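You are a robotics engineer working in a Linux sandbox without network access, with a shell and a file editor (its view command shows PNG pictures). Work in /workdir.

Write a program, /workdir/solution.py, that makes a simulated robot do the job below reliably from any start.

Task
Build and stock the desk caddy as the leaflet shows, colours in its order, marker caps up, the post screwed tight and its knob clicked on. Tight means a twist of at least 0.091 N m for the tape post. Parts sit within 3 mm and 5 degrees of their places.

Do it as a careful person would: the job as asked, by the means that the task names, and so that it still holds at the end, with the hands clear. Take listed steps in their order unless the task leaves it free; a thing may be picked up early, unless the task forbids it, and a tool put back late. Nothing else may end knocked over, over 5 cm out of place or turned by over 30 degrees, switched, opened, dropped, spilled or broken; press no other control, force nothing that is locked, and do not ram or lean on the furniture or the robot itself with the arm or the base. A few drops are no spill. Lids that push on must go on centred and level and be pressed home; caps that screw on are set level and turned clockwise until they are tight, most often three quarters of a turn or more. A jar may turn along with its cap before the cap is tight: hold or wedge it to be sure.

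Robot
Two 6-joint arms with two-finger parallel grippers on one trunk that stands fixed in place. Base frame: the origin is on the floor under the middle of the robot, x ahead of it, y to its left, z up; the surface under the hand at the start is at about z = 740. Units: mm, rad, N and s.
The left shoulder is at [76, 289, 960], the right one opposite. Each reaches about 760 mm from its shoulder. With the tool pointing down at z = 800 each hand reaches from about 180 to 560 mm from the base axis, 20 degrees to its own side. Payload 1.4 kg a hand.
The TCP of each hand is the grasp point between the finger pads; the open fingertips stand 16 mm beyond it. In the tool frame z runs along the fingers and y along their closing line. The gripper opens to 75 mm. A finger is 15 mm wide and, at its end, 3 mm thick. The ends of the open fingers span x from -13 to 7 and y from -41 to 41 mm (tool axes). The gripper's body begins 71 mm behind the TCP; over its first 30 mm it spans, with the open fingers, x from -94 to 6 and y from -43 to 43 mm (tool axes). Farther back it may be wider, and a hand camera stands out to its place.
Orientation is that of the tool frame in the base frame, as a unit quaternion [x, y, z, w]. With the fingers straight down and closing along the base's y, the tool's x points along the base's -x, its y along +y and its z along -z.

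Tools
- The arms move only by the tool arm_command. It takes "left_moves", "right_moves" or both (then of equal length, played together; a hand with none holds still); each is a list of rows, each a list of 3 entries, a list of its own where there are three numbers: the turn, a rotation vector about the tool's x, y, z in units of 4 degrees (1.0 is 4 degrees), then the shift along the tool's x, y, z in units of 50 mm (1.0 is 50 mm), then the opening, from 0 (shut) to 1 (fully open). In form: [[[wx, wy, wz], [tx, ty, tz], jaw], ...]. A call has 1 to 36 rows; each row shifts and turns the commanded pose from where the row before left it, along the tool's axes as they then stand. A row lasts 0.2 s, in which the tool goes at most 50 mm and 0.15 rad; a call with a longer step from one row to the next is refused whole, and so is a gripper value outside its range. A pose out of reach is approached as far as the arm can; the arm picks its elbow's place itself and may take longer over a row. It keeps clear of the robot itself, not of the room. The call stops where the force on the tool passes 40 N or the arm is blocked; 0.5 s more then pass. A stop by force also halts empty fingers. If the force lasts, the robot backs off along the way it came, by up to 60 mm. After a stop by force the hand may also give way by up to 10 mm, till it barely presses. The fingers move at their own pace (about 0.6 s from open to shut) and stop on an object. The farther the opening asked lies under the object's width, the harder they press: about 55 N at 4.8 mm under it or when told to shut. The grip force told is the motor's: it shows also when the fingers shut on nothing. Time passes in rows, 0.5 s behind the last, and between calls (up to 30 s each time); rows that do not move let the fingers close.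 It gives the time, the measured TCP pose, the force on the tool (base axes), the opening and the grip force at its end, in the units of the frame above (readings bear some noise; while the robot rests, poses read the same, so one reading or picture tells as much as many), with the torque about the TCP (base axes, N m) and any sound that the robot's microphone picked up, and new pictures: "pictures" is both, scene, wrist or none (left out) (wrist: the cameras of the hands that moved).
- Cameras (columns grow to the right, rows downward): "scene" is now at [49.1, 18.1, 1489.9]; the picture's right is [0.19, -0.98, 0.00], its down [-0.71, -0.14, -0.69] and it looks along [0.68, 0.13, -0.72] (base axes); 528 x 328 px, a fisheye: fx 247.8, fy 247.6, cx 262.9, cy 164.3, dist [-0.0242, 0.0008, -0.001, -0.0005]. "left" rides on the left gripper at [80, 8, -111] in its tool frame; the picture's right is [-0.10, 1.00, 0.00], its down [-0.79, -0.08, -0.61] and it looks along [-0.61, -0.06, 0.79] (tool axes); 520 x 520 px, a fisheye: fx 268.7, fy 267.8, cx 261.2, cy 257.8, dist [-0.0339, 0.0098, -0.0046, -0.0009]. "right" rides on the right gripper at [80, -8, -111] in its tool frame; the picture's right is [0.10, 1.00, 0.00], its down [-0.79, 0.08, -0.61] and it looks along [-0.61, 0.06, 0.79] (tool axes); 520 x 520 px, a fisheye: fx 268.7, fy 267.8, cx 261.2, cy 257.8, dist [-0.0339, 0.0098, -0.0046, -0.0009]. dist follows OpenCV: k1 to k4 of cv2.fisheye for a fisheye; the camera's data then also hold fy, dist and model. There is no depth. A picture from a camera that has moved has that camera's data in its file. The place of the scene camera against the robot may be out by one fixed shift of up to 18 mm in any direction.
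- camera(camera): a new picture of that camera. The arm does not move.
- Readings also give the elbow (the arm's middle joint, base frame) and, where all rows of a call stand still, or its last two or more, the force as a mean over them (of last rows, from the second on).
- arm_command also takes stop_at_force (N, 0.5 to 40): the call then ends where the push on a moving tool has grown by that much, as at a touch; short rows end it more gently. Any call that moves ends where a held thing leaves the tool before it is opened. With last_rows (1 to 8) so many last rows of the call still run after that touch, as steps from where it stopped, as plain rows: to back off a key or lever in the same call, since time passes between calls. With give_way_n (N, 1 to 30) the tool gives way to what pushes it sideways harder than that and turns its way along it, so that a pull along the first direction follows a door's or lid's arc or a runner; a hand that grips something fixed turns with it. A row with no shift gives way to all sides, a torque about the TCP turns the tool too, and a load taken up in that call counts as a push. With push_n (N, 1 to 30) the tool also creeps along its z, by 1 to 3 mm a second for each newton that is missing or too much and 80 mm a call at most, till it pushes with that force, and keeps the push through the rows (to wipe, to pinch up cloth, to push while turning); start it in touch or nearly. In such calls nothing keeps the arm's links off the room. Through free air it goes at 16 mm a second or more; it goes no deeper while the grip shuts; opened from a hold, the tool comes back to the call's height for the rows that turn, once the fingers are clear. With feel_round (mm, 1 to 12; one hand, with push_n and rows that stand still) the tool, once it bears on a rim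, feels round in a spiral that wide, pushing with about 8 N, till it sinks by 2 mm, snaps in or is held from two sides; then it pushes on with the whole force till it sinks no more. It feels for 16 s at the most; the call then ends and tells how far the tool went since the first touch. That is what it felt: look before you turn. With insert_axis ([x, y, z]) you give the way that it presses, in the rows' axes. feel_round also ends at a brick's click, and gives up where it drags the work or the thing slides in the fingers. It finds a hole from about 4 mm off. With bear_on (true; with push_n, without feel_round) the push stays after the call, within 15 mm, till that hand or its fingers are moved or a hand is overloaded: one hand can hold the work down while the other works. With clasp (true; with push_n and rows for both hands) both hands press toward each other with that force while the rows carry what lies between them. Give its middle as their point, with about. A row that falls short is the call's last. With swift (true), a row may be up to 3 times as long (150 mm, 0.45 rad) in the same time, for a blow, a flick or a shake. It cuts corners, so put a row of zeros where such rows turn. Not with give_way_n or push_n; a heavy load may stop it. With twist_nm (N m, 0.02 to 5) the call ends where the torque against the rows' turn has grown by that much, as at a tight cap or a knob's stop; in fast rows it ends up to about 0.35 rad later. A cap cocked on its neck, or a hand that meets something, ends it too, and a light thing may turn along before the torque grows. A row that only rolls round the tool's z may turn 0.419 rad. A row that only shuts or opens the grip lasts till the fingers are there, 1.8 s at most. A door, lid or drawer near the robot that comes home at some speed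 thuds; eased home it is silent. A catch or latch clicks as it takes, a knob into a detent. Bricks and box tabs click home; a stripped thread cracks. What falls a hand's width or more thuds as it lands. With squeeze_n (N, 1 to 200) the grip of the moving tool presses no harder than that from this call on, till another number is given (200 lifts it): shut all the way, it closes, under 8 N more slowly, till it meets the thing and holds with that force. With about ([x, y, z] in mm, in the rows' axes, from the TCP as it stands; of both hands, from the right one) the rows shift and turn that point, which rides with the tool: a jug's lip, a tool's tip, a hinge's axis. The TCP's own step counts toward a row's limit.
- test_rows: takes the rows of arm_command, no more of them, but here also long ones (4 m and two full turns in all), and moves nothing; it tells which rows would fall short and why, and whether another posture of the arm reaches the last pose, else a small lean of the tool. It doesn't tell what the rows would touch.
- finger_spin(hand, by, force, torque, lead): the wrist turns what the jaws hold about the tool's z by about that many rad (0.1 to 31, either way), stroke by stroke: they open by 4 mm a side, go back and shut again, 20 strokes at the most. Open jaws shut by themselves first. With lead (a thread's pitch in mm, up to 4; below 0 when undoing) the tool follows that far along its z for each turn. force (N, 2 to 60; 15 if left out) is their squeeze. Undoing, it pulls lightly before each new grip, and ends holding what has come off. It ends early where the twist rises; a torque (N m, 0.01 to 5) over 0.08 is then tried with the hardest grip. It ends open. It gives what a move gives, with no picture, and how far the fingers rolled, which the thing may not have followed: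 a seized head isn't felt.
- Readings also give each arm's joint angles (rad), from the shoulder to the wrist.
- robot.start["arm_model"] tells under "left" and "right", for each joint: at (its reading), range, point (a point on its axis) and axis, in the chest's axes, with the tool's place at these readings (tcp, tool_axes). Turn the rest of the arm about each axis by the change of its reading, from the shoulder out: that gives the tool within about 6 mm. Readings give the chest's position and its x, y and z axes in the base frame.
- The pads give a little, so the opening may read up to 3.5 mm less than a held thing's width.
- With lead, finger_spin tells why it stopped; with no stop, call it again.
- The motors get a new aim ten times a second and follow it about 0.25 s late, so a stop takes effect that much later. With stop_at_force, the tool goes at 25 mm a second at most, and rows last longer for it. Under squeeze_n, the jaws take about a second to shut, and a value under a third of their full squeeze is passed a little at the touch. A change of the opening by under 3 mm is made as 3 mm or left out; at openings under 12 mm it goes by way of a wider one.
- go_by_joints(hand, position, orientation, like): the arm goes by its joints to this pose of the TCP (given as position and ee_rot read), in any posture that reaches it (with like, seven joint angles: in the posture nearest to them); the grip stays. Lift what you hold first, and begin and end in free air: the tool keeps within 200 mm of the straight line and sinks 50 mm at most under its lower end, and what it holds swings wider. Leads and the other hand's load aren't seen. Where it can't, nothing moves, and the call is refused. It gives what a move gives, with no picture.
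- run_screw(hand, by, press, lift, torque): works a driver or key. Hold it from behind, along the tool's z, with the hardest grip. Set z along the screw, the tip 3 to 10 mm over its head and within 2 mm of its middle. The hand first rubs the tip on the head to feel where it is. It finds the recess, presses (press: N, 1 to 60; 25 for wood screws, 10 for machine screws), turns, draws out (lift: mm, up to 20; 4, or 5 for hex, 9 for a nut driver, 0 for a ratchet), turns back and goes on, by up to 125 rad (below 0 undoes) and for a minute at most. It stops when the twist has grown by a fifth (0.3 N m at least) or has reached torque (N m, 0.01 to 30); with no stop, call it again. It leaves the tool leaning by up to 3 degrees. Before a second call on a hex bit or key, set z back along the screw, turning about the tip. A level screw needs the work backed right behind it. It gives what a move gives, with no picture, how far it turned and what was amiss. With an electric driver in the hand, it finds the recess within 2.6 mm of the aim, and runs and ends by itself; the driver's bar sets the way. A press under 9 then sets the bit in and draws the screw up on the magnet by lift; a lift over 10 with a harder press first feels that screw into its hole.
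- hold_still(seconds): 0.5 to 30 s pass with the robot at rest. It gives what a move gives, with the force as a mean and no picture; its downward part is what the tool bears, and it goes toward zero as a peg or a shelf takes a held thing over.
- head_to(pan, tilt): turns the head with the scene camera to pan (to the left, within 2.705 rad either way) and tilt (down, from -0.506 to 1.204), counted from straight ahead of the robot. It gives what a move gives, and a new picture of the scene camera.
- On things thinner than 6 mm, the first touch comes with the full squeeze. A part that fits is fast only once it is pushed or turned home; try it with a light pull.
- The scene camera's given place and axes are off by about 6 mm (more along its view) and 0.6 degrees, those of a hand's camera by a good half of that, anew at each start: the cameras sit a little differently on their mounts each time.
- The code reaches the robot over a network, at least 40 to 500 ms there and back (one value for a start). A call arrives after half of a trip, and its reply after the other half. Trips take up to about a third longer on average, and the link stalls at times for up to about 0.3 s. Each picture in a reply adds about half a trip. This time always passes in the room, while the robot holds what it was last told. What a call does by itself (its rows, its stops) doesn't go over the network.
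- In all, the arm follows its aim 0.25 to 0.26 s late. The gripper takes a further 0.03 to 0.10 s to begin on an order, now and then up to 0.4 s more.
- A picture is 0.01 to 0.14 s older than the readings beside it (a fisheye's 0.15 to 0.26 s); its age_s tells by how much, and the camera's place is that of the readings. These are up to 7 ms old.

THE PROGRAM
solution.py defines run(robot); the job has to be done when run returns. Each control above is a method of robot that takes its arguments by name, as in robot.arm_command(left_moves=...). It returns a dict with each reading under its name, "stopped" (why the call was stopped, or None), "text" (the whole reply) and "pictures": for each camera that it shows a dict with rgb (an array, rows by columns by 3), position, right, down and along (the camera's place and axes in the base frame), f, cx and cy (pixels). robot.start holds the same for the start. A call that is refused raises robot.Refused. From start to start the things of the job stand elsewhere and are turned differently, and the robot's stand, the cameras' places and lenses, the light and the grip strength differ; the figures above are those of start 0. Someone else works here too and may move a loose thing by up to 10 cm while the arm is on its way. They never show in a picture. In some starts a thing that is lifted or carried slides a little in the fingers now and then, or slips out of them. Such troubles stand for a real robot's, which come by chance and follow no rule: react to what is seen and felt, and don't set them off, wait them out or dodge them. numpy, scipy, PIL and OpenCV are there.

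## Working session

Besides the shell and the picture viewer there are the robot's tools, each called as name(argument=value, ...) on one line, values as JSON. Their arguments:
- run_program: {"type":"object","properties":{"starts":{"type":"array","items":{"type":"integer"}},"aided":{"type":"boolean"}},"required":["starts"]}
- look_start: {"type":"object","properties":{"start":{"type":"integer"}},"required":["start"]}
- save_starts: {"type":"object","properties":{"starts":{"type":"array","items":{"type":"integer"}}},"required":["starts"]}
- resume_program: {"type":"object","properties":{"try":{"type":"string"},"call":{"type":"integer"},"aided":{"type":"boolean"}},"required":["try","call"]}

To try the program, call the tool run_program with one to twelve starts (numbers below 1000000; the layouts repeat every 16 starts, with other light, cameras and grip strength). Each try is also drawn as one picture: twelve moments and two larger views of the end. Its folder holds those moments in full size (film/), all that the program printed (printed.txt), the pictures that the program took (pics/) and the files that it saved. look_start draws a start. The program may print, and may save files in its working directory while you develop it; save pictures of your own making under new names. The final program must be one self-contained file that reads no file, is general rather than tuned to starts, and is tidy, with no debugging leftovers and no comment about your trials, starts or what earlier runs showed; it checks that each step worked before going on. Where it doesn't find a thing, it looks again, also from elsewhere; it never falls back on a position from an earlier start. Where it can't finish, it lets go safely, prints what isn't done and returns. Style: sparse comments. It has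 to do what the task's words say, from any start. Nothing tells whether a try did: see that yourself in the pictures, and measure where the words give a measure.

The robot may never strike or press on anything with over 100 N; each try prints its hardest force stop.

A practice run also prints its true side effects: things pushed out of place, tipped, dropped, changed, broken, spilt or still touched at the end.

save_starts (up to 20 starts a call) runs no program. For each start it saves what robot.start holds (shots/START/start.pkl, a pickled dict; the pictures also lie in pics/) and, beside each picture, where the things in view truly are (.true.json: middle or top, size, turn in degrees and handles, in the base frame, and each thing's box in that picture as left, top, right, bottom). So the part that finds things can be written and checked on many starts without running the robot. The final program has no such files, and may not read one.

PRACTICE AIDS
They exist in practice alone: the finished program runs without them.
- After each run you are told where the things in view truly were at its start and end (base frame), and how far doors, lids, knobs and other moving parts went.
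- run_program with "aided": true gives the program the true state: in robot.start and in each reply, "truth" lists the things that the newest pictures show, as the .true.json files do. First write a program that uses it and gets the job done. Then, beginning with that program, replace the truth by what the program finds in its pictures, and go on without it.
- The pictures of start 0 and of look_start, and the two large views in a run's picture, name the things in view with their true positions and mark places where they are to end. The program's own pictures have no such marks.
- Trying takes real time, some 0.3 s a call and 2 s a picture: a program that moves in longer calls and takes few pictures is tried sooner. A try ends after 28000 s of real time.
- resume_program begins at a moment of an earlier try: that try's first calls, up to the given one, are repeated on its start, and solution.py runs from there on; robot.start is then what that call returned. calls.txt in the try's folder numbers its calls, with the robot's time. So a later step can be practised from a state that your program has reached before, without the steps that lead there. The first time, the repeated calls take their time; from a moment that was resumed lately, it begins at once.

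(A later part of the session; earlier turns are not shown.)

```bash
cd /workdir; ls -la . dev dev/src runs; wc -l dev/*.py dev/src/*.py
```

```text
.:
total 40
drwxr-xr-x  8 agent agent 4096 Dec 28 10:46 .
drwxr-xr-x 22 root  root  4096 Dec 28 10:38 ..
drwxr-xr-x  4 agent agent 4096 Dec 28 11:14 dev
drwxr-xr-x  2 agent agent 4096 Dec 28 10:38 pics
drwxr-xr-x 11 agent agent 4096 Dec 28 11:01 runs
drwxr-xr-x 18 agent agent 4096 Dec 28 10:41 shots
-rw-r--r--  1 agent agent 2465 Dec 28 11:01 solution.py
drwxr-xr-x  3 agent agent 4096 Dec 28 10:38 start0
drwxr-xr-x  2 agent agent 4096 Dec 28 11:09 tmp

dev:
total 76
drwxr-xr-x 4 agent agent 4096 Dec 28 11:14 .
drwxr-xr-x 8 agent agent 4096 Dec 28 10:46 ..
drwxr-xr-x 2 agent agent 4096 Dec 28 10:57 __pycache__
-rw-r--r-- 1 agent agent 4317 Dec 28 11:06 ba.py
-rw-r--r-- 1 agent agent 6738 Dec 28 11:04 dv.py
-rw-r--r-- 1 agent agent 1180 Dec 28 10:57 explib.py
-rw-r--r-- 1 agent agent  585 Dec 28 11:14 k2.py
-rw-r--r-- 1 agent agent 1321 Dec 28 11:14 k3.py
-rw-r--r-- 1 agent agent 2216 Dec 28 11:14 kfit.py
-rw-r--r-- 1 agent agent 1946 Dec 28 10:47 kin.py
-rw-r--r-- 1 agent agent  560 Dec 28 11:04 m1.py
-rw-r--r-- 1 agent agent 1716 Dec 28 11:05 m2.py
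-rw-r--r-- 1 agent agent 1258 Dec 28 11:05 m3.py
-rw-r--r-- 1 agent agent 1205 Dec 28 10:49 plot.py
-rw-r--r-- 1 agent agent 2617 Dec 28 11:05 shp.py
drwxr-xr-x 2 agent agent 4096 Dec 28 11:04 src
-rw-r--r-- 1 agent agent 1839 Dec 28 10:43 util.py

dev/src:
total 16
drwxr-xr-x 2 agent agent 4096 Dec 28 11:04 .
drwxr-xr-x 4 agent agent 4096 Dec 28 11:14 ..
-rw-r--r-- 1 agent agent 5839 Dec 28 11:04 a_geom.py

runs:
total 44
drwxr-xr-x 11 agent agent 4096 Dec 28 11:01 .
drwxr-xr-x  8 agent agent 4096 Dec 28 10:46 ..
drwxr-xr-x  3 agent agent 4096 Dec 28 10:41 002_start6
drwxr-xr-x  4 agent agent 4096 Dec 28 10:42 003_start6
drwxr-xr-x  4 agent agent 4096 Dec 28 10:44 004_start6
drwxr-xr-x  4 agent agent 4096 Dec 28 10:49 005_start22
drwxr-xr-x  4 agent agent 4096 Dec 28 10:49 005_start6
drwxr-xr-x  4 agent agent 4096 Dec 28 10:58 006_start6
drwxr-xr-x  4 agent agent 4096 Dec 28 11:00 007_start6
drwxr-xr-x  4 agent agent 4096 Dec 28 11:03 008_start0
drwxr-xr-x  4 agent agent 4096 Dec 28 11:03 008_start6
   74 dev/ba.py
  105 dev/dv.py
   25 dev/explib.py
   14 dev/k2.py
   19 dev/k3.py
   42 dev/kfit.py
   38 dev/kin.py
   13 dev/m1.py
   31 dev/m2.py
   18 dev/m3.py
   22 dev/plot.py
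   47 dev/shp.py
   36 dev/util.py
  188 dev/src/a_geom.py
  672 total
```

```bash
cd /workdir; cat dev/src/a_geom.py dev/dv.py dev/shp.py dev/kin.py
```

```text
from itertools import permutations, product

import cv2
import numpy as np
from scipy import ndimage, optimize
from scipy.spatial import ConvexHull
from scipy.spatial.transform import Rotation

# ---------------------------------------------------------------- geometry

X, Y, Z = np.eye(3)
DEG = np.pi / 180


def rot(axis, angle):
    return cv2.Rodrigues(np.asarray(axis, float) * angle)[0]


def rotvec(R):
    return Rotation.from_matrix(R).as_rotvec()


def frame(p=(0, 0, 0), R=None):
    T = np.eye(4)
    T[:3, 3] = p
    if R is not None:
        T[:3, :3] = R
    return T


def flat(x, y, z, yaw=0.0):
    return frame((x, y, z), rot(Z, yaw))


def inverse(T):
    return frame(-T[:3, :3].T @ T[:3, 3], T[:3, :3].T)


def apply(T, P):
    return np.asarray(P, float) @ T[:3, :3].T + T[:3, 3]


def motion(v):
    """The rigid motion with shift v[:3] and rotation vector v[3:]."""
    return frame(v[:3], rot(v[3:], 1.0))


def twist(T):
    return np.r_[T[:3, 3], rotvec(T[:3, :3])]


def shifted(T, d):
    return frame(T[:3, 3] + d, T[:3, :3])


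def turned(T, w, about):
    R = rot(w, 1.0)
    return frame(about + R @ (T[:3, 3] - about), R @ T[:3, :3])


def blend(A, B, t):
    w = rotvec(A[:3, :3].T @ B[:3, :3])
    return frame(A[:3, 3] + t * (B[:3, 3] - A[:3, 3]), A[:3, :3] @ rot(w, t))


def yaw_of(T):
    return np.arctan2(T[1, 0], T[0, 0])


def wrap(a, period=2 * np.pi):
    return (a + period / 2) % period - period / 2


def norm(v):
    return np.linalg.norm(v, axis=-1)


def unit(v):
    v = np.asarray(v, float)
    return v / np.maximum(norm(v), 1e-9)[..., None]


def angle_between(a, b):
    return np.arccos(np.clip(unit(a) @ unit(b), -1, 1))


def corners(lo, hi):
    return np.array(list(product(*zip(lo, hi))), float)


class Solid:
    """A convex body."""

    def __init__(self, points):
        hull = ConvexHull(points)
        self.points = np.asarray(points, float)[hull.vertices]
        planes = np.unique(hull.equations.round(5), axis=0)
        self.normals, self.offsets = planes[:, :3], planes[:, 3]

    def distance(self, P):
        """A lower bound of the distance of points, negative inside."""
        return (P @ self.normals.T + self.offsets).max(-1)

    def hides(self, eye, P, grow):
        a = self.normals @ eye + self.offsets - grow
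        d = (P - eye) @ self.normals.T
        t = -a / np.where(np.abs(d) < 1e-9, 1e-9, d)
        enter = np.where(d < 0, t, 0).max(-1)
        leave = np.where(d >= 0, t, 1).min(-1)
        return enter < np.minimum(leave, 1)


class Shape:
    """A part as its sharp edges, its round sides and the convex bodies that fill it."""

    def __init__(self, colour):
        self.colour = colour
        self.edges = np.zeros((0, 4, 3))
        self.sides = []
        self.solids = []

    def line(self, a, b, n1, n2, step=2.5):
        a, b = np.asarray(a, float), np.asarray(b, float)
        n = max(1, int(norm(b - a) / step))
        rows = np.tile(np.array([a, unit(b - a), n1, n2], float), (n, 1, 1))
        rows[:, 0] += np.outer((np.arange(n) + 0.5) / n, b - a)
        self.edges = np.concatenate([self.edges, rows])
        return self

    def prism(self, outline, lo, hi, axes=(X, Y, Z), hole=False):
        """Edges of a counter-clockwise outline in the first two axes, drawn out along the third."""
        u, v, w = axes
        P = np.array([a * u + b * v for a, b in outline])
        out = [np.cross(unit(b - a), np.cross(u, v)) for a, b in zip(P, np.roll(P, -1, 0))]
        for i, (a, b) in enumerate(zip(P, np.roll(P, -1, 0))):
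            self.line(a + hi * w, b + hi * w, w, -out[i] if hole else out[i])
            if not hole:
                self.line(a + lo * w, b + lo * w, -w, out[i])
                if out[i] @ out[i - 1] < 0.8:
                    self.line(a + lo * w, a + hi * w, out[i], out[i - 1])
        return self

    def fill(self, points):
        self.solids.append(Solid(points))
        return self

    def box(self, lo, hi):
        return self.prism(rectangle(lo, hi), lo[2], hi[2]).fill(corners(lo, hi))

    def circle(self, radius, z, up, x=0.0, hole=False):
        a = np.linspace(0, 2 * np.pi, max(12, int(2.5 * radius)), endpoint=False)
        out = np.c_[np.cos(a), np.sin(a), 0 * a]
        rows = np.stack([radius * out + (x, 0, z), np.cross(Z, out), 0 * out + up * Z, -out if hole else out], 1)
        self.edges = np.concatenate([self.edges, rows])
        return self

    def cylinder(self, radius, lo, hi, x=0.0, solid=True):
        self.sides.append((radius, lo, hi, x))
        self.circle(radius, lo, -1, x).circle(radius, hi, 1, x)
        return self.fill(ring(radius, (lo, hi)) + x * X) if solid else self

    def contour(self, eye):
        """Points and directions of the edges that face an eye."""
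        facing = np.einsum("nkj,nj->nk", self.edges[:, 2:], unit(eye - self.edges[:, 0]))
        rows = self.edges[facing.max(1) > 0.03]
        P, T = [rows[:, 0]], [rows[:, 1]]
        for radius, lo, hi, x in self.sides:
            away = np.hypot(eye[0] - x, eye[1])
            if away > 1.5 * radius:
                z = np.arange(lo + 1.5, hi - 1, 2.5)
                for sign in (-1, 1):
                    a = np.arctan2(eye[1], eye[0] - x) + sign * np.arccos(radius / away)
                    P.append(np.outer(z, Z) + (x + radius * np.cos(a), radius * np.sin(a), 0))
                    T.append(np.tile(Z, (len(z), 1)))
        return np.concatenate(P), np.concatenate(T)

    @property
    def points(self):
        return np.concatenate([s.points for s in self.solids])


def rectangle(lo, hi):
    return [(lo[0], lo[1]), (hi[0], lo[1]), (hi[0], hi[1]), (lo[0], hi[1])]


def ring(radius, heights, n=16):
    a = np.arange(n) * 2 * np.pi / n
    return np.array([(radius * np.cos(t), radius * np.sin(t), z) for z in heights for t in a])
import sys,pickle,json; sys.path.insert(0,'/workdir/dev')
exec(open('/workdir/dev/src/a_geom.py').read())
from PIL import Image
np.set_printoptions(precision=2,suppress=True,linewidth=200)
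def save(im,path): Image.fromarray(np.clip(np.asarray(im),0,255).astype(np.uint8)).save(path)
def tile(ims,n):
    ims=list(ims)
    while len(ims)%n: ims.append(ims[0]*0)
    return np.vstack([np.hstack(ims[i:i+n]) for i in range(0,len(ims),n)])
class V:
    def __init__(s,pic,hand=None,reply=None):
        u,_,vt=np.linalg.svd(np.array([pic['right'],pic['down'],pic['along']],float).T)
        s.T0=frame(pic['position'],u@vt); s.T=s.T0.copy()
        s.f=np.array([pic['f'],pic['fy']]); s.c=np.array([pic['cx'],pic['cy']]); s.k=np.array(pic['dist'])
        s.rgb=pic['rgb']; s.hand=hand; s.reply=reply; s.im=cv2.GaussianBlur(s.rgb.astype(np.float32),(0,0),0.6)
        h,w=s.rgb.shape[:2]; yy,xx=np.mgrid[:h,:w]
        s.free=(np.hypot(xx-s.c[0],yy-s.c[1])<272)&(xx>2)&(yy>2)&(xx<w-3)&(yy<h-3)
        if hand:
            m=np.zeros((h,w),np.uint8)
            P=np.array([(196,214),(186,345),(250,350),(252,378),(188,385),(180,228),(170,228),(80,345),(125,420),(180,470),(180,520),(340,520),(340,470),(400,420),(440,350),(350,222),(316,210),(322,350),(250,350),(186,345)])
            if hand=='right': P=np.c_[522-P[:,0],P[:,1]]
            cv2.fillPoly(m,[np.array([(80,345),(172,226),(192,226),(192,345),(318,345),(316,210),(336,212),(440,350),(340,470),(340,520),(180,520),(180,470)])*([1,1] if hand=='left' else [-1,1])+([0,0] if hand=='left' else [522,0])],1)
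            s.free&=m==0
    def pix(s,Q):
        r=np.hypot(Q[...,0],Q[...,1]); t=np.arctan2(r,Q[...,2]); t2=t*t
        td=np.where(t<1.3,t*(1+t2*(s.k[0]+t2*(s.k[1]+t2*(s.k[2]+t2*s.k[3])))),t)
        return Q[...,:2]*(td/np.maximum(r,1e-9))[...,None]*s.f+s.c
    def proj(s,P): return s.pix(apply(inverse(s.T),P))
    def ray(s,uv):
        m=(np.asarray(uv,float)-s.c)/s.f; td=norm(m); t=td.copy()
        for _ in range(8):
            t2=t*t; t=td/(1+t2*(s.k[0]+t2*(s.k[1]+t2*(s.k[2]+t2*s.k[3]))))
        return np.concatenate([m*(np.sin(t)/np.maximum(td,1e-9))[...,None],np.cos(t)[...,None]],-1)@s.T[:3,:3].T
    def warp(s,T,x0,x1,y0,y1,k):
        Xg,Yg=np.meshgrid(np.arange(x0,x1,k),np.arange(y1,y0,-k))
        uv=s.proj(apply(T,np.stack([Xg,Yg,0*Xg],-1))).astype(np.float32)
        return cv2.remap(s.rgb,uv[...,0],uv[...,1],cv2.INTER_CUBIC)
    def samples(s,objs,occ=None):
        out=[]; eye=s.T[:3,3]
        for i,(sh,T) in enumerate(objs):
            P,D=sh.contour(apply(inverse(T),eye)); W=apply(T,P); Dw=D@T[:3,:3].T
            uv=s.proj(W); ij=np.round(uv).astype(int); h,w=s.free.shape
            k=(ij[:,0]>=0)&(ij[:,1]>=0)&(ij[:,0]<w)&(ij[:,1]<h); k[k]=s.free[ij[k,1],ij[k,0]]
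            for sh2,T2 in (occ or objs):
                Ti=inverse(T2); e=apply(Ti,eye); Wl=apply(Ti,W)
                for so in sh2.solids: k&=~so.hides(e,Wl,-0.25)
            t=s.proj(W+Dw*0.5)-uv; k&=norm(t)>0.08; t=unit(t)
            out.append((np.full(k.sum(),i),P[k],W[k],uv[k],np.c_[-t[k,1],t[k,0]]))
        return [np.concatenate(a) for a in zip(*out)]
    def profile(s,uv,n,r):
        o=np.arange(-r-1,r+1.01,0.5); t=np.c_[n[:,1],-n[:,0]]; acc=0
        for a in (-1,0,1):
            G=(uv[:,None]+o[:,None]*n[:,None]+a*t[:,None]).astype(np.float32)
            acc=acc+cv2.remap(s.im,G[...,0],G[...,1],cv2.INTER_LINEAR,borderMode=cv2.BORDER_REPLICATE)
        acc/=3; g=norm(acc[:,2:]-acc[:,:-2])
        return o[1:-1],g,acc[:,1:-1].mean(-1),(acc[:,2:]-acc[:,:-2]).mean(-1)
    def match(s,uv,n,r):
        o,g,lum,sg=s.profile(uv,n,r)
        pk=(g[:,1:-1]>=g[:,:-2])&(g[:,1:-1]>g[:,2:])
        st=g[:,1:-1]/(lum[:,1:-1]+25); sc=pk*np.minimum(st,0.25)*np.exp(-0.5*(o[1:-1]/(0.6*r))**2)
        j=sc.argmax(1); i=np.arange(len(j)); a,b,c=g[i,j],g[i,j+1],g[i,j+2]
        d=o[j+1]+0.25*(a-c)/np.minimum(a-2*b+c,-1e-6)
        w=np.clip((st[i,j]-0.03)/0.1,0,1)*(sc[i,j]>0)
        return np.where(w>0,d,0),w,np.sign(sg[i,j+1])
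    def coarse(s,objs,r=36):
        g=cv2.GaussianBlur(np.log(s.im+20),(0,0),1.3); gx=cv2.Sobel(g,-1,1,0)/8; gy=cv2.Sobel(g,-1,0,1)/8
        maps=np.array([cv2.GaussianBlur(np.minimum(norm(gx*np.cos(a)+gy*np.sin(a)),0.12)-np.minimum(norm(gy*np.cos(a)-gx*np.sin(a)),0.12),(0,0),1.0) for a in np.arange(8)*np.pi/8])*s.free
        _,_,W,uv,n=s.samples(objs); k=slice(None,None,max(1,len(W)//350)); W,n=W[k],n[k]
        b=np.round(np.arctan2(n[:,1],n[:,0])/(np.pi/8)).astype(int)%8; Q=apply(inverse(s.T),W); h,w=s.free.shape
        def score(vs):
            U=np.round(s.pix(np.einsum('vij,nj->vni',Rotation.from_rotvec(vs[:,3:]).as_matrix(),Q)+vs[:,None,:3])).astype(int)
            return maps[b,np.clip(U[...,1],0,h-1),np.clip(U[...,0],0,w-1)].mean(1)
        a=np.arange(-r,r+1,3)/268
        vs=np.array([(0,0,0,x,y,z) for x in a for y in a for z in np.arange(-4,4.1,1)*DEG]); sc=score(vs)
        vs=vs[np.argsort(-sc)[:30]]; rng=np.random.default_rng(0)
        for it in range(25):
            c=np.repeat(vs,12,0); d=rng.normal(size=c.shape)*np.r_[2,2,3,.006,.006,.008]*rng.uniform(.2,1,(len(c),1))
            d[:,3]+=d[:,1]/250; d[:,4]-=d[:,0]/250; d[::12]=0; c=c+d
            sc=score(c).reshape(-1,12); vs=c.reshape(-1,12,6)[np.arange(len(vs)),sc.argmax(1)]
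        v=vs[sc.max(1).argmax()]; s.T=s.T@inverse(motion(v)); return sc.max()
    def refine(s,objs,radii=(5,4,3,2.5,2.5),occ=None):
        for r in radii:
            _,_,W,uv,n=s.samples(objs,occ); d,w,_=s.match(uv,n,r); Q=apply(inverse(s.T),W)
            G=np.stack([((s.pix(Q+0.01*e)-uv)*n).sum(1)/0.01 for e in np.eye(3)],1); J=np.c_[G,np.cross(Q,G)]; v=np.zeros(6)
            for it in range(5):
                e=d-J@v; ww=w/(1+(e/(0.25*r))**2)**2
                v=np.linalg.solve(J.T@(J*ww[:,None])+np.diag([1e-3]*3+[10]*3),J.T@(ww*d))
            s.T=s.T@inverse(motion(v))
        return (w*(np.abs(e)<1)).sum()/len(w),np.median(np.abs(e[w>0.3]))
    def draw(s,objs,k=3,box=None,gam=0.7):
        _,_,W,uv,n=s.samples(objs)
        im=cv2.resize((255*(s.rgb/255.)**gam).astype(np.uint8),None,fx=k,fy=k,interpolation=cv2.INTER_CUBIC)
        for u in (uv+.5)*k-.5: cv2.circle(im,(int(round(u[0])),int(round(u[1]))),1 if k>2 else 0,(255,0,0),-1)
        if box: im=im[box[1]*k:box[3]*k,box[0]*k:box[2]*k]
        return np.rot90(im,2) if s.hand else im
def views(run):
    L=pickle.load(open(f'/workdir/runs/{run}/log.pkl','rb'))
    out=[]
    for t,c,r in L:
        if t not in ('','start'):
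            for h in r.get('pictures',{}):
                v=V(r['pictures'][h],h if h!='scene' else None,r); v.tag=t; out.append(v)
    T={}
    for t in L[-1][2].get('truth',[]): T.setdefault(t['name'],[]).append(t)
    return out,T
from dv import *
D=dict(bx=141,by=48,bz=12,g0=-131.2,g1=56.7,gy=25,gw=3,sx=107,sr=3,
 lx=93.5,lt=2.5,lz=57,s0=-82,s1=-53,s2=-24,s3=82,sw=2.8,sz=31,lrx=103,lry=38,lrz=14,lsp=21,
 cx=39,ct=2.5,cz0=50,cz1=66,csw=2.8,csz=25,crx=48,cry=76,crz=14,csp=38,
 px=49.5,py=27.5,pz=16,pz0=8,ph=32,pr=7.5,
 mrx=65,mry=20,mrz=30,mr=7,mz=123,msp=46,
 tr=21,ti=13,tz=15,ox=10.5,oy=21,oz=78,
 fw=220,fh=320,fa=30.0,por=12,pol=62,kr=18,kz=15)
def shapes(D):
    globals().update(D); S={}
    s=S['base']=Shape('wood').box((-bx,-by,0),(bx,by,bz))
    for y in (-gy,gy): s.prism(rectangle((g0,y-gw),(g1,y+gw)),0,bz,hole=True)
    s.sides.append((sr,bz,bz+12,sx))
    o=[(-lx,0),(lx,0),(lx,lz)]
    for x in (s3,s2,s1,s0): o+=[(x+sw+1.5,lz),(x+sw,lz-1.5),(x+sw,sz),(x-sw,sz),(x-sw,lz-1.5),(x-sw-1.5,lz)]
    s=S['long']=Shape('teal').prism(o+[(-lx,lz)],-lt,lt,(X,Z,-Y)).fill(corners((-lx,-lt,0),(lx,lt,sz)))
    for a,b in zip((-lx,s0+sw,s1+sw,s2+sw,s3+sw),(s0-sw,s1-sw,s2-sw,s3-sw,lx)): s.fill(corners((a,-lt,0),(b,lt,lz)))
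    arch=[(cx*np.cos(a),cz0+(cz1-cz0)*np.sin(a)) for a in np.linspace(0,np.pi,19)]
    o=[(-cx,0)]
    for x in (-gy,gy): o+=[(x-csw,0),(x-csw,csz),(x+csw,csz),(x+csw,0)]
    s=S['cross']=Shape('white').prism(o+[(cx,0)]+arch,-ct,ct,(X,Z,-Y)).fill([(x,y,z) for x,z in arch+[(-cx,0),(cx,0)] for y in (-ct,ct)])
    S['lrack']=Shape('grey').box((-lrx,-lry,0),(lrx,lry,lrz))
    S['crack']=Shape('grey').box((-crx,-cry,0),(crx,cry,crz))
    S['mrack']=Shape('grey').box((-mrx,-mry,0),(mrx,mry,mrz))
    s=S['plate']=Shape('wood').box((-px,-py,pz0),(px,py,pz))
    for x in (-ph,0,ph): s.circle(pr,pz,1,x,hole=True)
    S['marker']=Shape('red').cylinder(mr,0,mz)
    S['roll']=Shape('x').cylinder(tr,0,tz).circle(ti,tz,1,hole=True)
    S['memo']=Shape('x').box((-ox,-oy,0),(ox,oy,oz))
    up=np.array([np.sin(fa*DEG),0,np.cos(fa*DEG)]); n=np.cross(-Y,up)
    S['leaf']=Shape('x').prism(rectangle((-fw,0),(fw,fh)),-0.1,0,(-Y,up,n))
    S['post']=Shape('wood').cylinder(por,0,pol)
    S['knob']=Shape('teal').cylinder(kr,0,kz)
    return S
def tp(t,z=740): return flat(t['centre'][0],t['centre'][1],z,t['yaw']*DEG)
def mean_pose(ts): 
    c=np.mean([t['centre'] for t in ts],0); return np.array([c[0],c[1],ts[0]['yaw']*DEG])
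def ticks(a,k,x0,y1,g=0.6):
    a=(255*(a/255.)**g).astype(np.uint8)
    for x in range(-300,300,10):
        i=int((x-x0)/k)
        if 0<=i<a.shape[1]: a[:(16 if x%50==0 else 7),i]=(255,0,0) if x else (0,0,255)
    for y in range(-200,400,10):
        i=int((y1-y)/k)
        if 0<=i<a.shape[0]: a[i,:(16 if y%50==0 else 7)]=(255,0,0) if y else (0,0,255)
    return a
side=np.array([X,Z,-Y]).T
import numpy as np
from scipy.spatial.transform import Rotation as Rot
DOWN = np.array([[-1.,0,0],[0,1,0],[0,0,-1]])
def Rx(a): c,s=np.cos(a),np.sin(a); return np.array([[1,0,0],[0,c,-s],[0,s,c]])
def Ry(a): c,s=np.cos(a),np.sin(a); return np.array([[c,0,s],[0,1,0],[-s,0,c]])
def Rz(a): c,s=np.cos(a),np.sin(a); return np.array([[c,-s,0],[s,c,0],[0,0,1]])
def rx(a): return Rx(np.radians(a))
def ry(a): return Ry(np.radians(a))
def rz(a): return Rz(np.radians(a))
LO=np.array([-2.583,-1.536,0.035,-1.536,0.035,-2.059]); HI=np.array([3.019,2.059,3.054,1.536,3.107,2.059])
SG={'left':-1.0,'right':1.0}
L1,L2,A2=264.0,np.hypot(60,245),np.arctan2(60,245)
def fk(h,q,jac=False):
    s=SG[h]; o=np.array([60,-300*s,960.])
    R1=Rz(s*q[0]); p2=o+R1@[20,0,0]
    R2=R1@Ry(q[1]); p3=p2+R2@[0,0,264]
    R3=R2@Ry(q[2]); p4=p3+R3@[-60,0,245]
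    R4=R3@Ry(q[3]); W=p4+R4@[0,0,74]
    R5=R4@Rx(s*q[4]); R=R5@Ry(q[5])@Rx(-s*np.pi/2)
    p=W+R@[44,0,166.3]
    if not jac: return p,R
    n=R1[:,1]
    A=np.array([[0,0,s],n,n,n,s*R4[:,0],R5[:,1]]); P=np.array([o,p2,p3,p4,W,W])
    return p,R,np.vstack([np.cross(A,p-P).T,A.T]),P
def ik(h,p,R):
    s=SG[h]; W=np.asarray(p)-R@[44,0,166.3]-[60,-300*s,960.]
    f=np.arctan2(W[1],W[0]); M=Rz(-f)@R; z=M[:,2]
    pitch=np.arctan2(z[0],z[2])%(2*np.pi); q5=np.arccos(np.clip(s*z[1],-1,1))
    N=(Ry(pitch)@Rx(s*q5)).T@M@Rx(s*np.pi/2); q6=np.arctan2(N[0,2],N[0,0])
    r=np.hypot(W[0],W[1])-20-74*np.sin(pitch); zz=W[2]-74*np.cos(pitch); d=np.hypot(r,zz)
    c=(d*d-L1*L1-L2*L2)/(2*L1*L2); e=np.arccos(np.clip(c,-1,1))
    q2=np.arctan2(r,zz)-np.arctan2(L2*np.sin(e),L1+L2*np.cos(e)); q3=e+A2
    q=np.array([s*f,q2,q3,pitch-q2-q3,q5,q6])
    return q,d
def ok(h,p,R,dmax=505,m=0.05):
    q,d=ik(h,p,R); return d<dmax and np.all(q>LO+m) and np.all(q<HI-m)
def q6of(r,h): return np.array(r[h+'_joint angles'])[[0,1,3,4,5,6]]
def pose(r,h): return np.array(r[h+'_position']),Rot.from_quat(r[h+'_ee_rot']).as_matrix()
```

```bash
cd /workdir; cat dev/explib.py dev/k3.py dev/util.py solution.py; cat dev/ba.py
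```

```text
from kin import *
import pickle
class X:
    def __init__(s,robot):
        s.robot=robot; s.r=robot.start; s.log=[]
        s.cmd={h:pose(robot.start,h) for h in SG}; s.jaw={h:1.0 for h in SG}
    def path(s,paths,still=0,tag='',**kw):
        for h,P in paths.items():
            rows=[]
            for p,R in P:
                p0,R0=s.cmd[h]
                rows.append([list(np.degrees(Rot.from_matrix(R0.T@R).as_rotvec())/4),list(R0.T@(p-p0)/50),s.jaw[h]]); s.cmd[h]=(p,R)
            kw[h+'_moves']=rows+[[[0,0,0],[0,0,0],s.jaw[h]]]*still
        s.r=s.robot.arm_command(**kw); s.log.append((tag,dict(s.cmd),s.r)); return s.r
    def go(s,tg,v=30,still=2,tag='',**kw):
        n=1
        for h,(p,R) in tg.items():
            p0,R0=s.cmd[h]
            n=int(max(n,np.ceil(np.linalg.norm(p-p0)/v),np.ceil(Rot.from_matrix(R0.T@R).magnitude()/0.12)))
        paths={}
        for h,(p,R) in tg.items():
            p0,R0=s.cmd[h]; w=Rot.from_matrix(R0.T@R).as_rotvec()
            paths[h]=[(p0+(p-p0)*t,R0@Rot.from_rotvec(w*t).as_matrix()) for t in np.arange(1,n+1)/n]
        return s.path(paths,still,tag,**kw)
    def done(s): pickle.dump(s.log,open('log.pkl','wb'))
from kfit import *
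import plot
ps=[]
sc=np.array([1,1,1,.286,.286,.286])
for run in ('008_start6','008_start0'):
    for h,(M,Q,Ts,vs) in load(run).items():
        G=np.array([grav(h,q) for q in Q]); dq=np.sign(np.diff(Q,axis=0,prepend=Q[:1]))
        P0=[frame(*kin.fk(h,q)) for q in Q]
        def res(x,use):
            out=[]; x=x*use
            for q,g,s,T,v,p0 in zip(Q,G,dq,Ts,vs,P0):
                qq=q+x[:6]+x[18:24]*g+x[24:30]*s+x[30:36]*np.tanh(g/0.05)
                P=frame((60,-300*kin.SG[h],960))@motion(x[12:18])@frame((-60,300*kin.SG[h],-960))@frame(*kin.fk(h,qq))
                e=twist(inverse(P)@T@inverse(M@motion(x[6:12])))
                out.append(e*[1,1,1,200,200,200])
            return np.array(out)
        for name,use in (('shift',np.r_[[1]*15,[0]*21]),('+tilt',np.r_[[1]*17,[0]*19]),('+flex',np.r_[[1]*15,0,0,0,0,1,1,1,1,0,[0]*12]),('+play',np.r_[[1]*15,0,0,0,0,1,1,1,1,0,[1]*6,0,0,0,0,1,1])):
            r=least_squares(lambda x:np.r_[res(x,use).ravel(),x*np.r_[[10]*6,[.15]*3,[70]*3,[.03]*3,[20]*3,[20]*18]],np.zeros(36),loss='soft_l1'); x=r.x*use
            print('>',h[0],name,'res',1.48*np.median(np.abs(res(x,use)),0)*sc,'off',x[:6]/DEG,'mnt',x[6:9],x[9:12]/DEG,'sh',x[12:15],x[15:17]/DEG, 'flex',x[19:23]/DEG, *(('play',x[24:30]/DEG,x[34:]/DEG) if name=='+play' else ()))
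import numpy as np, json, cv2
from PIL import Image
from scipy.spatial.transform import Rotation as Rot
class Cam:
    def __init__(s, d, rgb=None):
        s.p=np.array(d['position'],float)
        R=np.array([d['right'],d['down'],d['along']],float).T
        u,_,vt=np.linalg.svd(R); s.R=u@vt
        s.f=np.array([d['f'],d['fy']]); s.c=np.array([d['cx'],d['cy']]); s.k=np.array(d['dist'])
        s.rgb=d.get('rgb') if rgb is None else rgb
    def proj(s,P):
        Q=(np.asarray(P,float)-s.p)@s.R
        r=np.hypot(Q[...,0],Q[...,1]); t=np.arctan2(r,Q[...,2]); t2=t*t
        td=t*(1+t2*(s.k[0]+t2*(s.k[1]+t2*(s.k[2]+t2*s.k[3]))))
        return Q[...,:2]*(td/np.maximum(r,1e-9))[...,None]*s.f+s.c
    def ray(s,uv):
        m=(np.asarray(uv,float)-s.c)/s.f; td=np.linalg.norm(m,axis=-1); t=td.copy()
        for _ in range(8):
            t2=t*t; t=td/(1+t2*(s.k[0]+t2*(s.k[1]+t2*(s.k[2]+t2*s.k[3]))))
        d=np.concatenate([m*(np.sin(t)/np.maximum(td,1e-9))[...,None],np.cos(t)[...,None]],-1)
        return d@s.R.T
    def onz(s,uv,z):
        d=s.ray(uv); return s.p+d*((z-s.p[2])/d[...,2])[...,None]
def load(path):
    return Cam(json.load(open(path+'.json')), np.array(Image.open(path+'.png').convert('RGB')))
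def warp(cam,o,ex,ey,w,h,interp=cv2.INTER_CUBIC):
    X,Y=np.meshgrid(np.arange(w),np.arange(h))
    P=np.array(o)+X[...,None]*np.array(ex)+Y[...,None]*np.array(ey)
    uv=cam.proj(P).astype(np.float32)
    return cv2.remap(cam.rgb,uv[...,0],uv[...,1],interp)
def pinhole(cam,target,fov,size=800,up=(0,0,1)):
    z=np.array(target,float)-cam.p; z/=np.linalg.norm(z)
    x=np.cross(z,up); x/=np.linalg.norm(x); y=np.cross(z,x)
    s=2*np.tan(np.radians(fov/2))/size
    return warp(cam,cam.p+z-x*s*size/2-y*s*size/2,x*s,y*s,size,size)
def save(im,path): Image.fromarray(np.asarray(im).astype(np.uint8)).save(path)
import sys; sys.path.insert(0,'/workdir/dev')
from explib import *
def run(robot):
    x=X(robot); rng=np.random.default_rng(3)
    T={}
    for t in robot.start['truth']: T.setdefault(t['name'],[]).append(t)
    def cen(n): return np.mean([t['centre'] for t in T[n]],0)
    B=cen('caddy base'); LW=cen('long caddy wall'); CW=cen('caddy cross wall')
    tall=[(np.array(t['centre']),t['foot_top_z'][1],max(t['size'][:2])/2) for v in T.values() for t in v]
    def safe(h,p,R):
        if not ok(h,p,R,500,0.08): return False
        pts=np.array([[0,-41,16],[0,41,16],[6,-65,-55],[6,65,-55],[-94,-45,-71],[-94,45,-71],[95,0,-100]])@R.T+p
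        if pts[:,2].min()<790: return False
        if np.any(pts[:,0]>B[0]+60+0.577*(pts[:,2]-740)): return False
        for c,top,r in tall:
            if np.any((np.linalg.norm(pts[:,:2]-c[:2],axis=1)<r+70)&(pts[:,2]<top+30)): return False
        return True
    def travel(h,p,R):
        p0,R0=x.cmd[h]; w=Rot.from_matrix(R0.T@R).as_rotvec()
        top=max(p0[2],p[2],890)
        def at(t):
            pp=p0+(p-p0)*t; pp[2]+=(top-pp[2])*min(1,4*t,4*(1-t))
            return pp,R0@Rot.from_rotvec(w*t).as_matrix()
        n=int(max(4,np.linalg.norm(p-p0)/25,np.linalg.norm(w)/0.12,(top-min(p0[2],p[2]))/8))+1
        P=[at(t) for t in np.arange(1,n+1)/n]
        return P if n<33 and all(safe(h,*a) for a in P) else None
    try:
        home={h:(np.array([300,-400*SG[h],950.]),DOWN) for h in SG}
        x.go(home)
        for h in SG:
            tg=[('base',B,12),('long',LW,6)]+([('cross',CW,6),('plate',cen('marker plate'),3)] if h=='left' else [('marker',cen('green felt marker')-[0,0,30],4)])
            for name,c,n in tg:
                k=0
                for it in range(3000):
                    R=rz(rng.uniform(-30,110)*SG[h])@ry(rng.uniform(-55,5))@rx(rng.uniform(-25,25))@DOWN
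                    d=R@np.array([-0.25+rng.uniform(-.15,.15),rng.uniform(-.15,.15),0.97])
                    p=c-d*rng.uniform(170,260)-R@np.array([80,-8*SG[h],-111])
                    if not safe(h,p,R): continue
                    P=travel(h,p,R)
                    if P is None: continue
                    x.path({h:P},still=3,tag=name,pictures='wrist'); k+=1
                    if k==n: break
            P=travel(h,*home[h])
            if P: x.path({h:P})
            else: x.go({h:(x.cmd[h][0]+[-30,0,50],x.cmd[h][1])}); x.go({h:home[h]})
    finally: x.log.append(('start',None,robot.start)); x.done()
from shp import *
import time
D.update(crx=48.5,cry=74,mrx=68,mry=22,mrz=34,fw=214,fh=304,ti=14.5)
def world(G,S):
    O=[]; F=lambda k,z=740: flat(G[k][0],G[k][1],z,G[k][2])
    O.append((S['base'],F('base')))
    O.append((S['lrack'],F('lr')))
    for i,y in enumerate((-1,1)): O.append((S['long'],F('lr',744)@frame((G['lw%d'%i][0],y*21+G['lw%d'%i][1],0),rot(X,G['lw%d'%i][2]))))
    O.append((S['crack'],F('cr')))
    for i,y in enumerate((-1.5,-.5,.5,1.5)): O.append((S['cross'],F('cr',744)@frame((G['cw%d'%i][0],y*38+G['cw%d'%i][1],0),rot(X,G['cw%d'%i][2]))))
    O.append((S['mrack'],F('mr')))
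    for x in (-1,0,1): O.append((S['marker'],F('mr',744)@frame((x*46,0,0))))
    for k in G:
        if k[:4]=='roll': O.append((S['roll'],F(k)))
        if k[:4]=='memo': O.append((S['memo'],F(k)))
    O.append((S['plate'],F('plate'))); O.append((S['leaf'],F('leaf')))
    return O
def init(T,leaf):
    G={'base':mean_pose(T['caddy base']),'lr':mean_pose(T['long caddy wall']),'cr':mean_pose(T['caddy cross wall']),'mr':mean_pose(T['green felt marker']),'plate':mean_pose(T['marker plate']),'leaf':np.array(leaf,float)}
    for c in ('purple','orange','black'): G['roll'+c]=mean_pose(T[c+' tape roll'])
    for c in ('pink','yellow'): G['memo'+c]=mean_pose(T[c+' memo block'])
    for k in ('lw0','lw1','cw0','cw1','cw2','cw3'): G[k]=np.zeros(3)
    return G
def adjust(vs,G,free,iters=3,r=2.5):
  for it in range(iters):
    S=shapes(D); O=world(G,S); Sp={}
    for k in free:
        D[k]+=0.003; Sp[k]=shapes(D); D[k]-=0.003
    keys=[(k,j) for k in G for j in range(3)]; Op={}
    for k,j in keys:
        e=(1e-2,1e-2,1e-4)[j]; G[k][j]+=e; Op[k,j]=(world(G,S),e); G[k][j]-=e
    name={id(s):k for k,s in S.items()}
    n=len(free)+len(keys)+1; H=np.zeros((n,n)); g=np.zeros(n); back=[]; res=[]
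    for v in vs:
        idx,P,W,uv,nn=v.samples(O); d,w,sg=v.match(uv,nn,r); Q=apply(inverse(v.T),W)
        Gq=np.stack([((v.pix(Q+0.01*e)-uv)*nn).sum(1)/0.01 for e in np.eye(3)],1); Jc=np.c_[Gq,np.cross(Q,Gq)]; Gw=Gq@v.T[:3,:3].T
        w=w*np.minimum(1,(200/norm(Q))**2)/(1+(d/0.5)**2)**2
        J=np.zeros((len(d),n)); J[:,-1]=-sg
        for i,(sh,T) in enumerate(O):
            m=idx==i
            if not m.any(): continue
            eye=apply(inverse(T),v.T[:3,3]); P0=sh.contour(eye)[0]
            from scipy.spatial import cKDTree
            ii=cKDTree(P0).query(P[m])[1]
            for a,k in enumerate(free):
                P1=Sp[k][name[id(sh)]].contour(eye)[0]
                if len(P1)==len(P0):
                    dP=(P1-P0)[ii]/0.003
                    if np.abs(dP).max()<8: J[m,a]=((dP@T[:3,:3].T)*Gw[m]).sum(1)
            for a,k in enumerate(keys):
                O1,e=Op[k]; J[m,len(free)+a]=((apply(O1[i][1],P[m])-W[m])*Gw[m]).sum(1)/e
        A=Jc.T@(Jc*w[:,None])+np.diag([1e-3]*3+[10]*3); Bm=Jc.T@(J*w[:,None]); Ai=np.linalg.inv(A); gc=Jc.T@(w*d)
        H+=J.T@(J*w[:,None])-Bm.T@Ai@Bm; g+=J.T@(w*d)-Bm.T@Ai@gc; back.append((Ai,Bm,gc)); res.append(np.median(np.abs(d[w>0.05])))
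    pr=[0.05]*len(free)+[(1e6 if k=='base' else 0.05)*(1,1,1e3)[j] for k,j in keys]+[1]
    x=np.linalg.solve(H+np.diag(pr),g)
    for a,k in enumerate(free): D[k]+=x[a]
    for a,(k,j) in enumerate(keys): G[k][j]+=x[len(free)+a]
    for v,(Ai,Bm,gc) in zip(vs,back): v.T=v.T@inverse(motion(Ai@(gc-Bm@x)))
    print('res',np.mean(res).round(3),'bleed',x[-1].round(3))
if __name__=='__main__':
  for run,leaf in (('008_start6',(575,51,0)),('008_start0',None)):
    vs,T=views(run)
    G=init(T,leaf or (0,0,0)); O=world(G,shapes(D))
    for v in vs:
        v.coarse(O[:-1]); v.refine(O[:-1])
    if leaf is None:
        best=max(((sum(v.match(*v.samples([(O[-1][0],flat(x,y,740))])[3:],3)[1].sum() for v in vs[:4]),x,y) for x in range(480,600,5) for y in range(-130,40,5)))
        G['leaf'][:2]=best[1:]; print(best)
    adjust(vs,G,['fw','fh','fa'],3,5)
    D={k:v+0.0123 for k,v in D.items()} if leaf else D
    free='bz g0 g1 gy gw sx sr lx lt lz s0 s1 s2 s3 sw sz lrx lry lrz cx ct cz0 cz1 csw csz crx cry crz px py pz pz0 ph pr mrx mry mrz mr mz tr ti tz ox oy oz fw fh fa'.split()
    adjust(vs,G,free,4)
    print({k:round(float(D[k]),2) for k in free}); print({k:v.round(3).tolist() for k,v in G.items()})
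    pickle.dump(([v.T for v in vs],G,D),open(f'/workdir/tmp/ba_{run}.pkl','wb'))
```

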